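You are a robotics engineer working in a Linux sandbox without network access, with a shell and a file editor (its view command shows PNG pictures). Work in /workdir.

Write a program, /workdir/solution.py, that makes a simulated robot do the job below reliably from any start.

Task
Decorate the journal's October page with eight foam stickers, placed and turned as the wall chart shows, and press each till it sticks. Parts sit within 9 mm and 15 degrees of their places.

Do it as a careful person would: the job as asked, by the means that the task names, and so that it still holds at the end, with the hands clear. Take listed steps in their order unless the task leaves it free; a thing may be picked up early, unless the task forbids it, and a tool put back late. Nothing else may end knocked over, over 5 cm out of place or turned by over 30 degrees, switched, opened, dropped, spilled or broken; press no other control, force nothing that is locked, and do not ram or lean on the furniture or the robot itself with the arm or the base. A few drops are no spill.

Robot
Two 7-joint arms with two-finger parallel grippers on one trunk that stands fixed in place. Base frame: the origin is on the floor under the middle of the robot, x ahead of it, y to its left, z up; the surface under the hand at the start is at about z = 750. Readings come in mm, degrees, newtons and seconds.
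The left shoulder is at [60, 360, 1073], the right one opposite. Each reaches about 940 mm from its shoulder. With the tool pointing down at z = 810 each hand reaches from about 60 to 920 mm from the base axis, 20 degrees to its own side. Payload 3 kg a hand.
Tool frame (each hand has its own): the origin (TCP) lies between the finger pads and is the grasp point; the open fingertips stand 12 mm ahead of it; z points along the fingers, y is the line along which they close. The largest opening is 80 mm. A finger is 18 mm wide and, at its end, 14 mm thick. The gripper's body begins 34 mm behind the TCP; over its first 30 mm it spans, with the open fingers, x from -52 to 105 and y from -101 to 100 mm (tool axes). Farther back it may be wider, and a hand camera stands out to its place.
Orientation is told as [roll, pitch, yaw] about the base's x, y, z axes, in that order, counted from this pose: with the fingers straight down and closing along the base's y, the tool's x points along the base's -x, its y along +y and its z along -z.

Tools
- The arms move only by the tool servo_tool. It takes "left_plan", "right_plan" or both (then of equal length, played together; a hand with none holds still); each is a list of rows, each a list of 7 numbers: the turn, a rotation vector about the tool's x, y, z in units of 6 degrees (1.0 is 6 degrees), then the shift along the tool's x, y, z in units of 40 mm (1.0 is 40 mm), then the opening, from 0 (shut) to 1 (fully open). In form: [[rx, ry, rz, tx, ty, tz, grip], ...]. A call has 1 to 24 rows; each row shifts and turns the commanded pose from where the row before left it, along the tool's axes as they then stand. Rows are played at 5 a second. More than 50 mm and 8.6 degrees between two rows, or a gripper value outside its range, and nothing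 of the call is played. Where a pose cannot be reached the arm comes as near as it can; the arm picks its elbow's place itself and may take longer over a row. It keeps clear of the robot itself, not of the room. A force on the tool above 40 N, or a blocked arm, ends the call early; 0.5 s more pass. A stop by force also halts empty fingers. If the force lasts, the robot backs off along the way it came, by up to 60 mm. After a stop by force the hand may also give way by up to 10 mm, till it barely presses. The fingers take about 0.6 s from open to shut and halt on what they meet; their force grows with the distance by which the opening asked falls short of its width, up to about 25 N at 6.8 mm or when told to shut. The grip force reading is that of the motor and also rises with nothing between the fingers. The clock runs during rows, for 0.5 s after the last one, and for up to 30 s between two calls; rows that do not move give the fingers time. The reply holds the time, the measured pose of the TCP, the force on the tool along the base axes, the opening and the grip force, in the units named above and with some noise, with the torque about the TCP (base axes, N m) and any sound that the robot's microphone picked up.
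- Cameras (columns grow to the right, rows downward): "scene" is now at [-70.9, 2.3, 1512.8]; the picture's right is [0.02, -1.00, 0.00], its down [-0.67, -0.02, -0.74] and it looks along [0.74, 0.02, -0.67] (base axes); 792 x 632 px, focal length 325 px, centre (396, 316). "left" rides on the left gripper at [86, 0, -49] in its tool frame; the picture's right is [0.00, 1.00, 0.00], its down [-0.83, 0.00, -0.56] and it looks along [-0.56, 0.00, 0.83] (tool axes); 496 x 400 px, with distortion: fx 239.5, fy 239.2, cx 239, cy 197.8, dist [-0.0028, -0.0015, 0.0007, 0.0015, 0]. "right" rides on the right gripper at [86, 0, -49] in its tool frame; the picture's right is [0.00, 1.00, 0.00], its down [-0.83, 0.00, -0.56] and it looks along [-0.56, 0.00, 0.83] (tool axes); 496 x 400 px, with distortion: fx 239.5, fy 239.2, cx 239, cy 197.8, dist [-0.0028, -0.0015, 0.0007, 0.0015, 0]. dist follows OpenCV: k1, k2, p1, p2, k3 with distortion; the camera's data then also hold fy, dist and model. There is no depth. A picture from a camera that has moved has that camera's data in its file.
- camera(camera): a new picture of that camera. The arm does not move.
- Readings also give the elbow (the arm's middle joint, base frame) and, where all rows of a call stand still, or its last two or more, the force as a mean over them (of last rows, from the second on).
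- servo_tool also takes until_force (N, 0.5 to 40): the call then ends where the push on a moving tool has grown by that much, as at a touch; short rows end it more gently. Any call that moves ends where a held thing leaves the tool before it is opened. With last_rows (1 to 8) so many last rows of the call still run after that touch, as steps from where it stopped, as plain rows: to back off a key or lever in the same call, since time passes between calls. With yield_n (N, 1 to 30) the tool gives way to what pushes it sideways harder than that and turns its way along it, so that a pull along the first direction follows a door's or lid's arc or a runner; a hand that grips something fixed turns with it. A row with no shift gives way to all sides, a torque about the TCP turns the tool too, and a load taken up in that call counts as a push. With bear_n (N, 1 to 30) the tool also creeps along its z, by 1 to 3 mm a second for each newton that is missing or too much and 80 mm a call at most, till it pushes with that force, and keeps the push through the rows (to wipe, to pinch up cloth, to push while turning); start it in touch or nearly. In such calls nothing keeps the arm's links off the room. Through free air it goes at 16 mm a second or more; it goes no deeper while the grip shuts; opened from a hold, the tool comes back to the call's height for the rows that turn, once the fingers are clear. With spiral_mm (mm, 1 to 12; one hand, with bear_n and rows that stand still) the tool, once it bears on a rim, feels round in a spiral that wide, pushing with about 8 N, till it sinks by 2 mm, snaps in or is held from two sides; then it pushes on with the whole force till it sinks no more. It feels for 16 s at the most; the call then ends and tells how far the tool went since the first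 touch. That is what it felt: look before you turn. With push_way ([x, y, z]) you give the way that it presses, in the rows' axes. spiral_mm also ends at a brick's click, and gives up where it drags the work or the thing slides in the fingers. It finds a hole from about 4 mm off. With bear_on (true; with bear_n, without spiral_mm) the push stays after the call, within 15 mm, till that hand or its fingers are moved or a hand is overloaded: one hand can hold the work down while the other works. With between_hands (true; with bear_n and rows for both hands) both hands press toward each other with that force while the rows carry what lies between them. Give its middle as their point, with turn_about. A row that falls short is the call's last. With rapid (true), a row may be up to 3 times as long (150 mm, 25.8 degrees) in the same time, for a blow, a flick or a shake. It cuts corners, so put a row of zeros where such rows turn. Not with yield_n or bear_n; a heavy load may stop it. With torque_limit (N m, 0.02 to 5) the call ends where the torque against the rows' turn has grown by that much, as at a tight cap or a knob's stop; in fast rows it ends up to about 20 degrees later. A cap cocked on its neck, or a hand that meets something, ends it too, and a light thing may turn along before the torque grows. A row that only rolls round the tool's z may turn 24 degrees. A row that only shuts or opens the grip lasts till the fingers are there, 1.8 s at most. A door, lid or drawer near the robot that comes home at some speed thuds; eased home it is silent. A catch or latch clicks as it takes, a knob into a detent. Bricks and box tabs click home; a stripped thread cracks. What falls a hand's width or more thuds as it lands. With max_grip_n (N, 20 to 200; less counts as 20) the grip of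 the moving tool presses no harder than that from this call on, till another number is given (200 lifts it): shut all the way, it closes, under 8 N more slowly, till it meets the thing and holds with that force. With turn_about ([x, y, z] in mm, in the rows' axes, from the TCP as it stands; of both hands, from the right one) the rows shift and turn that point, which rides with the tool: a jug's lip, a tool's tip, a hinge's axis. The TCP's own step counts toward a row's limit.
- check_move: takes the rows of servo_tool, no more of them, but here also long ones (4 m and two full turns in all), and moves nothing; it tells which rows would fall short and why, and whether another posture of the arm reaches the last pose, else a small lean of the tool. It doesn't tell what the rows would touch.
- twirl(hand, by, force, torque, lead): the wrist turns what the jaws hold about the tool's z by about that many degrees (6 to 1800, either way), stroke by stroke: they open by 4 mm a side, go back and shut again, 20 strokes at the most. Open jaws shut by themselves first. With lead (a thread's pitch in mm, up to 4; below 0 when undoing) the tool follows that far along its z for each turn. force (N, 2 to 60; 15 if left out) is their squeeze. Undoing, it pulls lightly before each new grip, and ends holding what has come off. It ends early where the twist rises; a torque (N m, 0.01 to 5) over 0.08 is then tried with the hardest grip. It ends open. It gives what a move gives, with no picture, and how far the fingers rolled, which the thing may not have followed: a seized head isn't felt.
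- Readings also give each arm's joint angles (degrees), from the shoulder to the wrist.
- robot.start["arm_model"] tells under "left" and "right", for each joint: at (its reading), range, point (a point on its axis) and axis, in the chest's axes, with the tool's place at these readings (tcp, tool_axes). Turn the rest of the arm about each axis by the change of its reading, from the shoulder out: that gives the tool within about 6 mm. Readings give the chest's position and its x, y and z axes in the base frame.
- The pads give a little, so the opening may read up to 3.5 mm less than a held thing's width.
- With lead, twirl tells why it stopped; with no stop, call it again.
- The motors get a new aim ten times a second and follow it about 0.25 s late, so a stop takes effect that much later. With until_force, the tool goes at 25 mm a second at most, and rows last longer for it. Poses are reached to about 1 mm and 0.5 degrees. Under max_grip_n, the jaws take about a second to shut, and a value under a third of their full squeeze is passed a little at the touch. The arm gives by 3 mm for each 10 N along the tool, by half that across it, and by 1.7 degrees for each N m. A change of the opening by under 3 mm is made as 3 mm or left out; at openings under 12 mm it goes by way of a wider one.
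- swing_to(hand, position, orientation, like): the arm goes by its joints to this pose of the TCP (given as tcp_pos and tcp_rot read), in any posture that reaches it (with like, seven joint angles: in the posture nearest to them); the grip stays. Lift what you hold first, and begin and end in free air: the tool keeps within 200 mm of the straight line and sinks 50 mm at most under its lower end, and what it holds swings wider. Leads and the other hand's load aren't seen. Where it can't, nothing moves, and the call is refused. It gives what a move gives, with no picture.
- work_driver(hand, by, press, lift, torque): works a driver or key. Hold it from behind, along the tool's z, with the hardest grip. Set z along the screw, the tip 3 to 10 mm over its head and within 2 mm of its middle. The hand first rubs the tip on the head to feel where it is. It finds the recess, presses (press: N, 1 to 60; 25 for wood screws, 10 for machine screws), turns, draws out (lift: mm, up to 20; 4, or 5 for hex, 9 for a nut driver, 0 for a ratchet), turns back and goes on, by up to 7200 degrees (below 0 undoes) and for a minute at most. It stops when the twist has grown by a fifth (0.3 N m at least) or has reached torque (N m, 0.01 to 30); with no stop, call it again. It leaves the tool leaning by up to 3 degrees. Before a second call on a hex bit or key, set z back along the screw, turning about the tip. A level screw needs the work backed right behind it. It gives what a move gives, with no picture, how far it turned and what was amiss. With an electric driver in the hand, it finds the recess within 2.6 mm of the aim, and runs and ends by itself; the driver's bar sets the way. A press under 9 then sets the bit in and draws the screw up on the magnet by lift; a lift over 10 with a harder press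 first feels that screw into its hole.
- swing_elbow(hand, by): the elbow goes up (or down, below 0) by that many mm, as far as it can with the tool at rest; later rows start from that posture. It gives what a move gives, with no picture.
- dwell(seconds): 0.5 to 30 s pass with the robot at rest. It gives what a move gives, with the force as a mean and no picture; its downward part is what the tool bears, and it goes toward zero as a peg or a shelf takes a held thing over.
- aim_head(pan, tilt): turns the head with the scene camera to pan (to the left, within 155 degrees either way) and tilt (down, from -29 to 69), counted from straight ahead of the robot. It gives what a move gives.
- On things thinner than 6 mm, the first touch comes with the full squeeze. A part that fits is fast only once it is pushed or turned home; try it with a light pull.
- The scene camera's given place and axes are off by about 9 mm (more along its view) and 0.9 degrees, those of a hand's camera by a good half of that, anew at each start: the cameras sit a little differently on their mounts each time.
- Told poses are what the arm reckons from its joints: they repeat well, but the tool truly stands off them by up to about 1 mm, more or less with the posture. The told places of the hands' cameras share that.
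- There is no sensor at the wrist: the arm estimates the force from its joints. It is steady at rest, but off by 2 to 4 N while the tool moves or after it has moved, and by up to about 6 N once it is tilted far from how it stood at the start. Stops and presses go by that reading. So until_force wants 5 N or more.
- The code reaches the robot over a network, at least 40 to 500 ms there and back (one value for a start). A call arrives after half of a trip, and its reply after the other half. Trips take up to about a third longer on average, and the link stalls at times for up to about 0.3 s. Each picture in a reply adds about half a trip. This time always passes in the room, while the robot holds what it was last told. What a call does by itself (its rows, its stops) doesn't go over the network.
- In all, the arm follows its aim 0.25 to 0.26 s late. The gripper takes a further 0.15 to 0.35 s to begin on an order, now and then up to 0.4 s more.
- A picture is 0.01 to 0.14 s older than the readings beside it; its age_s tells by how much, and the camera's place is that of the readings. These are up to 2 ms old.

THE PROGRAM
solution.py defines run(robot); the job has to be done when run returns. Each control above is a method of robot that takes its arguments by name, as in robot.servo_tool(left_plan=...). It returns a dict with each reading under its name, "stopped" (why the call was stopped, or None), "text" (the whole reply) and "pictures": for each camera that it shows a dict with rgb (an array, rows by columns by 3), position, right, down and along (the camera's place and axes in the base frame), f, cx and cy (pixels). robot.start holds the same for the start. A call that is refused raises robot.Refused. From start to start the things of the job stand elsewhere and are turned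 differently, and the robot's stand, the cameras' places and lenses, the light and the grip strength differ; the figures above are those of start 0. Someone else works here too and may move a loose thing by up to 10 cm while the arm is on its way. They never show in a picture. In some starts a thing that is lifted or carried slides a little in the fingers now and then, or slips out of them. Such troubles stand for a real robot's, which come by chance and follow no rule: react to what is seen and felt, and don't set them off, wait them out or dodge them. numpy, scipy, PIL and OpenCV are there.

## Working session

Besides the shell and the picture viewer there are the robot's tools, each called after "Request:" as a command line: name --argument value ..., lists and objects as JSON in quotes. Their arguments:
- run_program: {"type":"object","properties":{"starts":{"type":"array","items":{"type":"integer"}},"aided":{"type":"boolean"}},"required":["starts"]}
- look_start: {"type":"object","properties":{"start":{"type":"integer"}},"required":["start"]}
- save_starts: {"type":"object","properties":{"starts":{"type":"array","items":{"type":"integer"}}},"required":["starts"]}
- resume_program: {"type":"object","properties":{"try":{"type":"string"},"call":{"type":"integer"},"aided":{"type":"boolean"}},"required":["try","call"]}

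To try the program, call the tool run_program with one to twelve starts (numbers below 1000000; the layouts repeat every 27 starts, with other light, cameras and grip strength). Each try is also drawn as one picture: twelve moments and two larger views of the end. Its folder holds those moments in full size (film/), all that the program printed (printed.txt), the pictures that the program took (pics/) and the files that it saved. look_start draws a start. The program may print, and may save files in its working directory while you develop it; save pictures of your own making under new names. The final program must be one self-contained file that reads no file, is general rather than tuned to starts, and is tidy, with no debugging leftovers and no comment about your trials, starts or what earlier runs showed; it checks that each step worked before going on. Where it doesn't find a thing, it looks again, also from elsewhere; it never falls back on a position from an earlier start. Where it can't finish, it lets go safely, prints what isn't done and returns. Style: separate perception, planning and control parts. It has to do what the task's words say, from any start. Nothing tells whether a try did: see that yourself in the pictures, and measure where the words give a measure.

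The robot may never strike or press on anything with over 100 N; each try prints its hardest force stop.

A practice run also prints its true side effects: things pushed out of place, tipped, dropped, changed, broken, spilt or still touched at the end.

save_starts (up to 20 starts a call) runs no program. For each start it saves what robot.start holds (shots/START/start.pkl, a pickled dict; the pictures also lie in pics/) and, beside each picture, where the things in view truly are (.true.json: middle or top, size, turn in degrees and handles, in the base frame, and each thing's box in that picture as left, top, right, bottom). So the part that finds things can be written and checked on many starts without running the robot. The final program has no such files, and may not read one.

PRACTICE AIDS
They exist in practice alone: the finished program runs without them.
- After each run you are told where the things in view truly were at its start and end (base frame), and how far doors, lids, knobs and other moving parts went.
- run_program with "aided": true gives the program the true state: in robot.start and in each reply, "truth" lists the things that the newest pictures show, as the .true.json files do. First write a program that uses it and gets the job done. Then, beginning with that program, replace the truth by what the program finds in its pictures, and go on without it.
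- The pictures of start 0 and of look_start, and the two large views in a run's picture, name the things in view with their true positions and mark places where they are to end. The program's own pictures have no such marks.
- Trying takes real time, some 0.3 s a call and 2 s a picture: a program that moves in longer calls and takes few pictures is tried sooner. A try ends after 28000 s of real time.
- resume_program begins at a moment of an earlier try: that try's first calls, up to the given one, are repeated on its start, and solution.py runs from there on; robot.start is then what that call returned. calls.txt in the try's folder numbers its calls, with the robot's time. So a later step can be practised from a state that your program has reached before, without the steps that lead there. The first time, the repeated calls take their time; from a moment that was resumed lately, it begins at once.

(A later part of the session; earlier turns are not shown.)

```bash
cd /workdir && ls parts dev && wc -l parts/* && cat build.sh && cat parts/p6*
```

```text
dev:
base.py
brief.py
conf4.pkl
crop.py
debug.py
e1.py
e10.py
e11.py
e12.py
e13.py
e14.py
e15.py
e16.py
e17.py
e18.py
e19.py
e2.py
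e20.py
e21.py
e22.py
e3.py
e4.py
e5.py
e6.py
e7.py
e8.py
e9.py
ed.py
errlog.py
errs.py
farpicks.py
fin.py
flips.py
flips2.py
geo.py
grips.py
knock.py
lib.py
lost.py
low.pkl
mkconf.py
mont.py
outl.pkl
parts_024
parts_025
parts_027
parts_028
parts_029
parts_030
parts_032
parts_034
parts_038
picks.py
picof.py
pics_between.py
presslog.py
set.pkl
slips.py
slipwhere.py
solution_039.py
sqstat.py
sum.sh
t_alt.py
t_back.py
t_back2.py
t_c1.py
t_cal.py
t_cal2.py
t_cal3.py
t_cal4.py
t_cal5.py
t_cal6.py
t_cal7.py
t_cal8.py
t_chart.py
t_chart0.py
t_close.py
t_conf.py
t_conf2.py
t_conf3.py
t_conf4.py
t_conf5.py
t_desk.py
t_draw.py
t_far.py
t_fit.py
t_gq.py
t_gripdraw.py
t_hover.py
t_l14.py
t_l14b.py
t_last.py
t_layer.py
t_lean.py
t_lean2.py
t_lolly.py
t_lolly2.py
t_low.py
t_low2.py
t_match.py
t_match2.py
t_out.py
t_outl2.py
t_outl3.py
t_outl4.py
t_outl5.py
t_pads.py
t_pens.py
t_plan.py
t_plan2.py
t_plan3.py
t_prof.py
t_route.py
t_set.py
t_shape.py
t_stereo.py
t_straw.py
t_stroke.py
t_tall.py
track.py

parts:
p0_head.py
p1_geometry.py
p2_view.py
p3_patterns.py
p4_chart.py
p5_desk.py
p6_planning.py
p7_control.py
p8_job.py
    56 parts/p0_head.py
   126 parts/p1_geometry.py
   157 parts/p2_view.py
   137 parts/p3_patterns.py
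   192 parts/p4_chart.py
   167 parts/p5_desk.py
   493 parts/p6_planning.py
   198 parts/p7_control.py
   760 parts/p8_job.py
  2286 total
#!/bin/bash
cd /workdir; cat parts/p*.py > solution.py
for f in "$@"; do cat dev/$f.py >> solution.py; done
python3 -m py_compile solution.py && wc -l solution.py


# ---------------------------------------------------------------------------------------------
# Planning: what the arms can reach and where they fit
# ---------------------------------------------------------------------------------------------

SHOULDER = {"left": np.array([60.0, 360.0, 1073.0]), "right": np.array([60.0, -360.0, 1073.0])}
PARKED = {"left": np.array([585.0, 570.0, 1030.0, 0.0, 0.0]),
          "right": np.array([585.0, -570.0, 1030.0, 0.0, 0.0])}
MEETING = {"left": np.array([460.0, 0.0, 1110.0, -135.0, 0.0]),    # here the fingers can cross
           "right": np.array([460.0, 0.0, 1110.0, 135.0, 0.0])}
PARKED_JOINTS = [-22.0, 5.0, 0.0, 120.0, 0.0, 55.0, -22.0]
HANDS_APART = 290.0     # between the working hand and the parked one
MIDDLE_TWIST = {"left": -45.0, "right": 45.0}   # of the last joint's range, from the arm's plane
MOST_TWIST = 152.0
UPPER_ARM, FOREARM, FOREARM_KINK = 326.6, 392.8, 12.1
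WRIST_HEIGHT, WRIST_OFFSET = 207.0, 88.0
LEAST_STRETCH, MOST_STRETCH = 300.0, 712.0      # from shoulder to wrist
TILTS = (0.0, 8.0, -8.0, 14.0, -14.0, 20.0, -20.0, 25.0, -25.0, 32.0, 40.0)
CARRY_Z = RAIL_Z + 34.0
HOVER = 35.0


def box_surface(low, high):
    spans = [np.linspace(a, b, int(np.ceil((b - a) / 16.0)) + 1) for a, b in zip(low, high)]
    points = np.array(list(product(*spans)))
    return points[np.any((points == low) | (points == high), 1)]


# The hand's surface in tool axes: body, side box, camera and its stalk, flange, button housing.
HAND_POINTS = np.concatenate([
    box_surface((-23, -102, -108), (23, 102, -34)),
    box_surface((-52, -16, -80), (-28, 16, -45)),
    box_surface((74, -22, -84), (106, 22, -52)),
    box_surface((28, -5, -92), (76, 5, -78)),
    *(at_height(45.0 * heading(np.arange(0.0, 360.0, 20.0)), z) for z in (-105, -125, -145, -165)),
    box_surface((-36, -90, -160), (36, -45, -110)),
])
# The fingers with what they may hold, and their tips, which may pass closer over the rack.
FINGER_POINTS = box_surface((-22, -54, -34), (22, 54, -4))
TIP_POINTS = box_surface((-16, -54, TIP_REACH), (16, 54, TIP_REACH))


def subdivided(waypoints, most_mm, most_degrees):
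    """Poses along straight legs between waypoints, the first left out."""
    poses = []
    for start, end in zip(waypoints, waypoints[1:]):
        count = max(np.linalg.norm((end - start)[:3]) / most_mm,
                    np.linalg.norm((end - start)[3:]) / most_degrees, 1)
        poses.extend(np.linspace(start, end, int(np.ceil(count)) + 1)[1:])
    return np.array(poses)


def twist_of(hand, poses):
    return poses[..., 3] - bearing(poses[..., :2] - SHOULDER[hand][:2]) - MIDDLE_TWIST[hand]


def within_twist(hand, poses):
    """The same poses, with whole turns added to their yaw as the last joint needs them."""
    twist = twist_of(hand, poses)
    return poses + (wrapped(twist) - twist)[..., None] * [0, 0, 0, 1, 0]


def posture(hand, poses):
    """With the elbow up: the wrist's place, the forearm's direction, and the wrist's bend."""
    pointing = tool_axes(poses)[..., 2]
    above = poses[:, :3] - WRIST_HEIGHT * pointing
    forearm = level = unit((above - SHOULDER[hand]) * [1, 1, 0])
    for _ in range(3):
        ahead = forearm + 0.5 * level
        ahead = unit(ahead - np.sum(ahead * pointing, 1, keepdims=True) * pointing)
        wrist = above - WRIST_OFFSET * ahead
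        span = wrist - SHOULDER[hand]
        stretch = np.linalg.norm(span, axis=1)
        cosine = (FOREARM ** 2 + stretch ** 2 - UPPER_ARM ** 2) / (2 * FOREARM * stretch)
        dip = (np.arccos(np.clip(cosine, -1, 1)) - np.arcsin(span[:, 2] / stretch)
               + np.radians(FOREARM_KINK))
        level = unit(span * [1, 1, 0])
        forearm = level * np.cos(dip)[:, None] - np.outer(np.sin(dip), [0, 0, 1])
    return wrist, forearm, np.degrees(np.arcsin(np.sum(forearm * ahead, 1)))


def reach_costs(hand, poses):
    """0 for poses that are comfortably reached, infinite for those that aren't reached."""
    wrist, _, bend = posture(hand, poses)
    stretch = np.linalg.norm(wrist - SHOULDER[hand], axis=1)
    twist = np.abs(twist_of(hand, poses))
    apart = np.linalg.norm(poses[:, :2] - PARKED[hand][:2] * [1, -1], axis=1)
    excesses = [stretch - MOST_STRETCH + 22, LEAST_STRETCH + 22 - stretch, 15 - bend,
                twist - MOST_TWIST + 15, HANDS_APART + 22 - apart]
    cost = np.sum((np.maximum(excesses, 0) / 15) ** 2, 0)
    reached = (LEAST_STRETCH < stretch) & (stretch < MOST_STRETCH)
    reached &= (bend > -12) & (twist < MOST_TWIST) & (apart > HANDS_APART)
    return np.where(reached, cost, np.inf)


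def clearances(hand, poses, obstacles, points=HAND_POINTS):
    """Least distance of hand, wrist and forearm from what stands on the desk."""
    axes = tool_axes(poses)
    surface = poses[:, None, :3] + points @ axes.transpose(0, 2, 1)
    wrist, forearm, _ = posture(hand, poses)
    balls = [(poses[:, :3] - WRIST_HEIGHT * axes[..., 2], 52), (wrist, 62),
             (wrist - 90 * forearm, 70), (wrist - 180 * forearm, 75)]
    return np.min([obstacles.gap(surface).min(1)]
                  + [obstacles.gap(middle) - radius for middle, radius in balls], 0)


def travel_clearances(hand, poses, obstacles):
    """The same with the fingers, whose tips keep some more room over tall things."""
    tips = poses[:, None, :3] + TIP_POINTS @ tool_axes(poses).transpose(0, 2, 1)
    tips[..., 2] = np.maximum(tips[..., 2] - 18.0, RAIL_Z + 40.0)
    return np.minimum(clearances(hand, poses, obstacles, np.r_[HAND_POINTS, FINGER_POINTS]),
                      obstacles.gap(tips).min(1))


def pose_costs(hand, poses, obstacles, measure=clearances):
    cost = reach_costs(hand, poses)
    reached = np.isfinite(cost)
    gap = measure(hand, poses[reached], obstacles)
    cost[reached] += np.where(gap > 2, (np.maximum(18 - gap, 0) / 8) ** 3, np.inf)
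    return cost


def approach_costs(hand, poses, obstacles):
    """The cost of poses that are come to from a little above."""
    cost = pose_costs(hand, poses, obstacles)
    fits = np.isfinite(cost)
    cost[fits] = np.maximum(cost[fits], pose_costs(hand, raised(poses[fits], 15.0), obstacles))
    return cost


def way_up(hand, pose, rise, obstacles):
    """A pose above another, a little aside if that keeps the hand clearer; and the way's gap."""
    shifts = np.r_[[[0.0, 0.0]], min(0.4 * rise, 20.0) * heading(np.arange(0.0, 360.0, 45.0))]
    tops = raised(pose, rise) + np.pad(shifts, ((0, 0), (0, 3)))
    ways = np.linspace(pose, tops, 7)[1:]
    gaps = clearances(hand, ways.reshape(-1, 5), obstacles).reshape(ways.shape[:2])
    merit = np.minimum(gaps, 14.0).mean(0) - 0.5 * shifts.any(1)
    best = np.argmax(merit - np.minimum(reach_costs(hand, tops), 50.0))
    return tops[best], gaps[:, best].min()


def hover_over(hand, pose, obstacles):
    """Where the last look before a contact is taken: higher where the camera hangs low."""
    rise = max(HOVER - min(pose[4], 0.0), CARRY_Z + 6.0 - pose[2])
    return way_up(hand, pose, rise, obstacles)[0]


def room_below(poses, obstacles):
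    """How far the TCP is from standing over anything taller than the rack."""
    return obstacles.gap(at_height(poses[:, :2], RAIL_Z + 25.0))


def level_route(hand, start, goal, obstacles, floor, margin, berth):
    """Waypoints up to a height, around what stands in the way, and down; or None.

    The hand keeps a margin from all things, and what it holds a berth from being over tall
    ones. Near an end of the route, it need not do better than that end itself.
    """
    ends, gaps = zip(*(way_up(hand, end, max(floor - end[2], 0.0), obstacles)
                       for end in (start, goal)))
    own_gaps = clearances(hand, np.array([start, goal]), obstacles)
    if floor > CARRY_Z and np.any(gaps < np.minimum(own_gaps - 1.5, margin)):
        return None
    first, last = ends = np.array(ends)
    end_gaps = travel_clearances(hand, ends, obstacles)
    berth = min(berth, *room_below(ends, obstacles) - 1.5)
    strained = np.isinf(reach_costs(hand, ends))

    def passable(one, other):
        poses = subdivided([one, other], 15.0, 6.0)
        from_ends = np.linalg.norm(poses[:, None, :3] - ends[:, :3], axis=2)
        needed = np.minimum(margin, np.min(end_gaps - 1.5 + 0.1 * from_ends, 1))
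        excused = np.any(from_ends[:, strained] < 100.0, 1)
        return (np.all(np.isfinite(reach_costs(hand, poses)) | excused)
                and room_below(poses, obstacles).min() >= berth
                and np.all(travel_clearances(hand, poses, obstacles) >= needed))

    if passable(first, last):
        return [first, last, goal]
    rings = (radius * heading(np.arange(0.0, 360.0, 45.0)) for radius in (60, 130, 210, 300))
    shifts = np.pad(np.r_[[[0.0, 0.0]], *rings], ((0, 0), (0, 3)))
    exits = [pose for pose in first + shifts if passable(first, pose)]
    entries = [pose for pose in last + shifts if passable(pose, last)]
    routes = [[first, one, other, last, goal] for one, other in product(exits, entries)]
    routes.sort(key=lambda route: np.linalg.norm(np.diff(route, axis=0)[:, :3], axis=1).sum())
    return next((route for route in routes if passable(route[1], route[2])), None)


def plan_route(hand, start, goal, obstacles, carrying):
    """Waypoints from one pose to another, as low as the things on the desk allow."""
    berth, over_all = 12.0 if carrying else -np.inf, obstacles.highest + 60.0
    for limits in ((CARRY_Z, 25.0, berth), (CARRY_Z, 14.0, berth), (CARRY_Z + 40, 14.0, berth),
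                   (over_all - 65, 14.0, berth), (over_all, 14.0, berth), (over_all, 14.0, -np.inf),
                   (CARRY_Z + 40, 5.0, -np.inf), (CARRY_Z, 5.0, -np.inf)):
        route = level_route(hand, start, goal, obstacles, *limits)
        if route:
            return route
    raise OutOfReach(f"the {hand} arm has no free way")


def aimed_poses(target, distance, yaws, tilts):
    """Poses whose camera has the target at this distance, in the part that no finger hides."""
    poses = np.pad(grid(yaws, tilts).reshape(-1, 2), ((0, 0), (3, 0)))
    slant = np.radians(CAMERA_SLANT - 9.0 - poses[:, 4])
    sight = np.c_[heading(poses[:, 3]) * np.sin(slant)[:, None], -np.cos(slant)]
    poses[:, :3] = target - distance * sight - tool_axes(poses) @ CAMERA_AT
    return poses


def plan_view(hand, target, distance, obstacles, like, steadiness=0.3):
    """Cost and pose of a steep, clear view of a point, turned not far from a given pose."""
    yaws = like[3] + np.arange(-180.0, 180.0, 15.0)
    tilts = np.r_[like[4], np.arange(-15.0, 31.0, 10.0)]
    farther = np.array([1.0, 1.2, 1.45])
    poses = np.concatenate([aimed_poses(target, distance * by, yaws, tilts) for by in farther])
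    poses = within_twist(hand, poses)
    cost = pose_costs(hand, poses, obstacles, travel_clearances)
    cost += np.repeat(4.0 * (farther - 1), len(poses) // len(farther))
    cost += ((CAMERA_SLANT - 9.0 - poses[:, 4]) / 30) ** 2
    cost += steadiness * np.abs(poses[:, 3:] - like[3:]) @ [1 / 60, 1 / 20]
    eyes = poses[:, :3] + tool_axes(poses) @ CAMERA_AT
    sight_lines = target + np.linspace(0.25, 0.95, 12)[:, None, None] * (eyes - target)
    cost += 3.0 * np.clip(1.0 - obstacles.gap(sight_lines).min(0) / 15.0, 0.0, 1.0)
    cost[poses[:, 2] < target[2] + 50] = np.inf
    return cost.min(), poses[cost.argmin()]


# ---------------------------------------------------------------------------------------------
# Planning: how the fingers meet a sticker
# ---------------------------------------------------------------------------------------------

PICK_PLAY = 4.5      # between a finger that comes down and the sticker beside it
RELEASE_PLAY = 2.0   # the same when the finger leaves
SQUASH = 6.0         # the most by which the opening asked falls short of a sticker's width
DEPTHS = (0.0, 2.5, 5.0, 7.5)     # of the fingertips under a sticker that they take
LIFTS = (0.0, THICKNESS + 1.0)    # of fingertips that let go: on the page, or over neighbours
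PAD_SWELL = 1.5      # by which a pad stands out behind its tip, where deep grips hold
POOR_HOLD = 20.0     # the cost of a grip that the sticker will hardly stay in
HANDING_DEPTH = 5.0  # of the fingertips that take a sticker from the other hand

# A contact: the TCP's place and the hand's yaw in the sticker's axes, the hand's tilt, how deep
# the fingers go under the sticker, the span that they must clear, and the sticker's width
# between the pads.
CONTACT = np.dtype([(name, float) for name in
                    ("x", "y", "yaw", "tilt", "depth", "span", "width", "cost")])


def alone(contact):
    return np.rec.array([tuple(contact)], CONTACT)


def tip_span(tilt, height):
    """From where to where a finger reaches ahead of the TCP, up to a height over its tip."""
    angle = np.radians(np.maximum(np.abs(tilt), 1e-3))
    edge = FINGER_HALF_WIDTH * np.cos(angle) - TIP_REACH * np.sin(angle)
    near = edge - np.minimum(height / np.tan(angle), 2 * FINGER_HALF_WIDTH * np.cos(angle))
    far = edge + height * np.tan(angle)
    return np.where(tilt >= 0, [near, far], [-far, -near])


def tilt_cost(tilt):
    return (tilt / (22.0 if tilt > 0 else 16.0)) ** 2


def flanks(outline, yaw):
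    """Functions for how far a sticker reaches to the left and to the right of a hand's heading."""
    ahead, left = turned(outline, -yaw).T
    order = np.roll(np.arange(len(ahead)), -ahead.argmin())
    split = ahead[order].argmax()
    sides = sorted((order[:split + 1], order[:split - 1:-1]), key=lambda side: -left[side].mean())
    return [lambda at, side=side, sign=sign: np.interp(at, ahead[side], sign * left[side])
            for side, sign in zip(sides, (1, -1))]


def holding_costs(sides, swivelled, stations):
    """For pads at rows of stations along the flanks: how readily the sticker gets out of them."""
    bearing_at, slopes, lengths, width = [], [], [], 0.0
    for flank in sides:
        reach = flank(stations)
        dent = np.maximum(reach - reach.max(1, keepdims=True) + 2.0, 0)
        share = dent / dent.sum(1, keepdims=True)
        bearing_at.append(np.sum(share * stations, 1))
        slopes.append(np.sum(share * (flank(stations + 1) - flank(stations - 1)) / 2, 1))
        lengths.append(dent.mean(1) / 2.0 * np.ptp(stations[0]))
        width += reach.max(1)
    skew = (bearing_at[0] - bearing_at[1]) / np.maximum(width, 1.0)
    slide = np.maximum(np.abs(slopes[0] + skew), np.abs(slopes[1] - skew))
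    narrowest = np.min([one(stations).max(1) + other(stations).max(1)
                        for one, other in swivelled], 0)
    cost = ((slide / 0.2) ** 2 + 1.85 * np.maximum(width - narrowest, 0)
            + 1.0 - np.max(lengths, 0) / 24 - np.min(lengths, 0) / 36)
    cost = (cost + ndimage.maximum_filter1d(cost, 5)) / 2    # the hand may be a little off
    return cost + 1.5 * np.maximum(cost - 2.0, 0) + (np.mean(bearing_at, 0) / 10) ** 2


@lru_cache(maxsize=None)
def grip_contacts(side):
    """Edge grips all round a sticker: across its middle, and deep ones also toward its ends."""
    contacts, middles = [], np.arange(-18.0, 18.1, 1.5)
    across_middle, *toward_ends = (np.abs(middles - middle) <= reach for middle, reach in
                                   ((0, 6), (-10, 1), (10, 1), (-14, 1), (14, 1)))
    for yaw in np.arange(0.0, 360.0, 6.0):
        left, right = flanks(side.outline, yaw)
        swivelled = [flanks(side.outline, yaw + by) for by in (-10, -5, 5, 10)]
        ahead = turned(side.outline, -yaw)[:, 0]
        off_the_end = (middles < ahead.min() + 6.0) | (middles > ahead.max() - 6.0)
        for tilt, depth in product(TILTS, DEPTHS):
            # Where nothing supports an edge, only a pad that reaches under it can hold it.
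            pad = np.linspace(*tip_span(tilt, depth - 1.0 if depth else 2.5), 13)
            tcps = middles - pad.mean()
            costs = holding_costs((left, right), swivelled, tcps[:, None] + pad)
            for part in [across_middle, *(toward_ends if depth else [])]:
                allowed = np.where(part & ~off_the_end, costs, np.inf)
                cost, tcp = allowed.min(), tcps[allowed.argmin()]
                if depth and cost > (POOR_HOLD if part is across_middle else 12.0):
                    continue
                # A poor grip on a sticker that lies flat at least turns it toward a better one.
                cost = min(cost, POOR_HOLD + 0.2 * (cost - POOR_HOLD), 1.5 * POOR_HOLD)
                reaches = left(tcp + pad).max(), right(tcp + pad).max()
                aside = (reaches[0] - reaches[1]) / 2
                swept = tcp + np.linspace(*tip_span(tilt, depth + 4.5) + [-1.5, 1.5], 13)
                span = 2 * max(left(swept).max() - aside, right(swept).max() + aside)
                contacts.append((*turned([tcp, aside], yaw), yaw, tilt, depth,
                                 span + 2 * PAD_SWELL * (depth > 0), sum(reaches),
                                 cost + tilt_cost(tilt) + 0.04 * depth * (depth - 11.5)))
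    return np.rec.array(contacts, CONTACT)


def press_contacts():
    """Ways to set the shut fingertips on a sticker's middle, or close to it."""
    ways = product(np.arange(0.0, 360.0, 6.0), TILTS, (0.0, -3.0, 3.0, -6.0, 6.0))
    return np.rec.array([(*turned([aside - tip_span(tilt, 0.5).mean(), 0.0], yaw), yaw, tilt,
                          0, 0, 0, tilt_cost(tilt) + (aside / 4.0) ** 2)
                         for yaw, tilt, aside in ways], CONTACT)


def contact_poses(hand, contacts, place):
    """Poses of these contacts, with the fingertips level with the sticker's underside."""
    xy = place.outward(np.stack([contacts.x, contacts.y], -1))
    z = place.z - THICKNESS + tip_depth(contacts.tilt)
    poses = np.stack([xy[..., 0], xy[..., 1], z, place.turn + contacts.yaw, contacts.tilt], -1)
    return within_twist(hand, poses)


def finger_costs(contacts, poses, clutter, play):
    """Cost of bringing the fingertips close to low things, given as points on their tops."""
    tips = poses[:, 2:3] - tip_depth(poses[:, 4:])
    near = np.linalg.norm(clutter[:, :2] - poses[:, :2].mean(0), axis=1) < 70
    clutter = clutter[near & (clutter[:, 2] > tips.min() + 1.0)]
    ahead, left = np.moveaxis(turned(clutter[:, :2] - poses[:, None, :2], -poses[:, 3:4]), -1, 0)
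    over_tips = clutter[:, 2] - tips
    back, front = tip_span(poses[:, 4:], np.maximum(over_tips, 0.0) + 0.5)
    inner = (contacts.width[:, None] - SQUASH) / 2
    outer = contacts.span[:, None] / 2 + play + FINGER_THICKNESS
    gaps = np.max([back - ahead, ahead - front, inner - np.abs(left), np.abs(left) - outer], 0)
    gap = np.where(over_tips > 1.0, gaps, np.inf).min(1, initial=10.0)
    return np.where(gap > 0.5, (np.maximum(5.0 - gap, 0) / 2) ** 2, 40.0 - 5.0 * gap)


class Surroundings(NamedTuple):
    obstacles: Obstacles
    clutter: np.ndarray     # points on the tops of the low things that the fingers must keep off


def on_rail(place):
    return abs(place.z - RAIL_Z - THICKNESS) < 0.01


def picking_costs(hand, grips, place, around):
    """Only on a rail can the fingers reach under a sticker, which gives the surer hold."""
    if on_rail(place):
        cost = (grips.depth == 0) * (3.0 + (grips.tilt / 9.0) ** 2)
    else:
        cost = np.where(grips.depth == 0, 0.0, np.inf)
    poses = contact_poses(hand, grips, place)
    poses[:, 2] -= grips.depth
    fits = np.isfinite(cost)
    cost[fits] += approach_costs(hand, poses[fits], around.obstacles)
    fits = np.isfinite(cost)
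    if fits.any():
        cost[fits] += finger_costs(grips[fits], poses[fits], around.clutter, PICK_PLAY)
    return cost


def leaning_costs(grips, place, level):
    """The cost of gripping a leaning sticker as if it lay at a level place.

    Both edges between the pads should stand well over the fingertips, and about equally high.
    """
    if not place.lean:
        return np.zeros(len(grips))
    ahead = heading(place.turn + grips.yaw)
    pads = place.outward(np.c_[grips.x, grips.y]) + (ahead.T * tip_span(grips.tilt, 2.5).mean(0)).T
    half = turned(ahead, 90.0) * grips.width[:, None] / 2
    edges = np.array([place.face_height(pads + half), place.face_height(pads - half)])
    hold = edges.min(0) - level.z + THICKNESS
    slope = np.ptp(edges, axis=0) / grips.width
    cost = (np.maximum(5.5 - hold, 0) / 1.2) ** 2 + (slope / 0.15) ** 2
    return np.where(hold > 1.5, cost + (place.offset_from(level)[0] / 5.0) ** 2, np.inf)


def release_costs(grips, poses, around):
    """For each of the lifts: the cost of letting go there, with the fall that follows."""
    return np.array([finger_costs(grips, raised(poses, lift), around.clutter, RELEASE_PLAY)
                     + lift * (lift + 2 * grips.depth) / 30.0 for lift in LIFTS])


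def laying_costs(hand, grips, place, around):
    poses = contact_poses(hand, grips, place)
    cost = approach_costs(hand, poses, around.obstacles)
    fits = np.isfinite(cost)
    if fits.any():
        cost[fits] += release_costs(grips[fits], poses[fits], around).min(0)
    return cost


def offering_pose(hand, grip):
    """The pose in which an upturned hand holds a sticker out, level, to the other."""
    return MEETING[hand] + [0.0, 0.0, 0.0, 0.0, grip.tilt - 180.0]


def offered(pose, grip):
    """In an upturned hand that took a sticker by its back: the face's place, and the fingertips."""
    frame = hand_place(raised(pose, tip_depth(grip.tilt)))
    middle = turned([grip.x, grip.y], -grip.yaw) * [1, -1]
    ahead = -np.linspace(*tip_span(grip.tilt, THICKNESS + HANDING_DEPTH), 7)
    aside = (grip.width - SQUASH) / 2 + np.linspace(0.0, 24.0, 7)
    fingertips = frame.outward(grid(ahead, np.r_[aside, -aside]).reshape(-1, 2))
    return frame.carrying(Place(*middle, 0.0, 180.0 + grip.yaw)), at_height(fingertips, frame.z)


def receiving_costs(hand, grips, place, fingertips):
    """The costs of gripping a sticker between the other hand's fingertips."""
    fits = (grips.tilt == 0) & (grips.depth == HANDING_DEPTH)
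    poses = raised(contact_poses(hand, grips[fits], place), -HANDING_DEPTH)
    cost = np.full(len(grips), np.inf)
    cost[fits] = (finger_costs(grips[fits], poses, fingertips, PICK_PLAY)
                  + reach_costs(hand, poses) + ((poses[:, 3] - MEETING[hand][3]) / 90.0) ** 2)
    return cost


@lru_cache(maxsize=None)
def handing_costs(sticker):
    """For each grip on a sticker's back, the cost of the best that the other hand can add."""
    def least(grip):
        offer = offered(offering_pose("left", grip), grip)
        return np.min(on_face.cost + receiving_costs("right", on_face, *offer))

    on_face = grip_contacts(sticker.face)
    return np.array([np.inf if grip.depth or abs(grip.tilt) > 25 else least(grip)
                     for grip in grip_contacts(sticker.back)])


class Choice(NamedTuple):
    cost: float
    hand: str
    contact: np.record


def cheapest(costs, contacts):
    """The best of the contacts, given their costs for each hand."""
    return min((Choice(cost.min(), hand, contacts[cost.argmin()]) for hand, cost in costs.items()),
               key=lambda choice: choice.cost)


def plan_transfer(grips, at_source, at_end, rests, around, relay_cost):
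    """The cost of taking a sticker to its end, from each hand's costs there and at its source.

    With it comes the next move: a choice of grip and, where no grip suits both places, the
    resting place on which the sticker is first laid, else None.
    """
    def leg(known, other_costs, rest, keep):
        choices = []
        for hand in HANDS:
            best = np.argsort(known[hand])[:keep]
            cost = known[hand][best] + other_costs(hand, grips[best], rest, around)
            choices.append(cheapest({hand: cost}, grips[best]))
        return min(choices, key=lambda choice: choice.cost)

    firsts = {hand: grips.cost + at_source[hand] for hand in HANDS}
    seconds = {hand: np.where(grips.depth, np.inf, grips.cost + at_end[hand]) for hand in HANDS}
    direct = cheapest({hand: firsts[hand] + at_end[hand] for hand in HANDS}, grips)
    total, best = direct.cost, (direct, None)
    least = relay_cost + sum(min(map(np.min, costs.values())) for costs in (firsts, seconds))
    for rest in rests:
        if total <= least + 0.3:
            break
        first = leg(firsts, laying_costs, rest, 40)
        cost = relay_cost + first.cost + leg(seconds, picking_costs, rest, 30).cost
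        if cost < total:
            total, best = cost, (first, rest)
    return total, best
```

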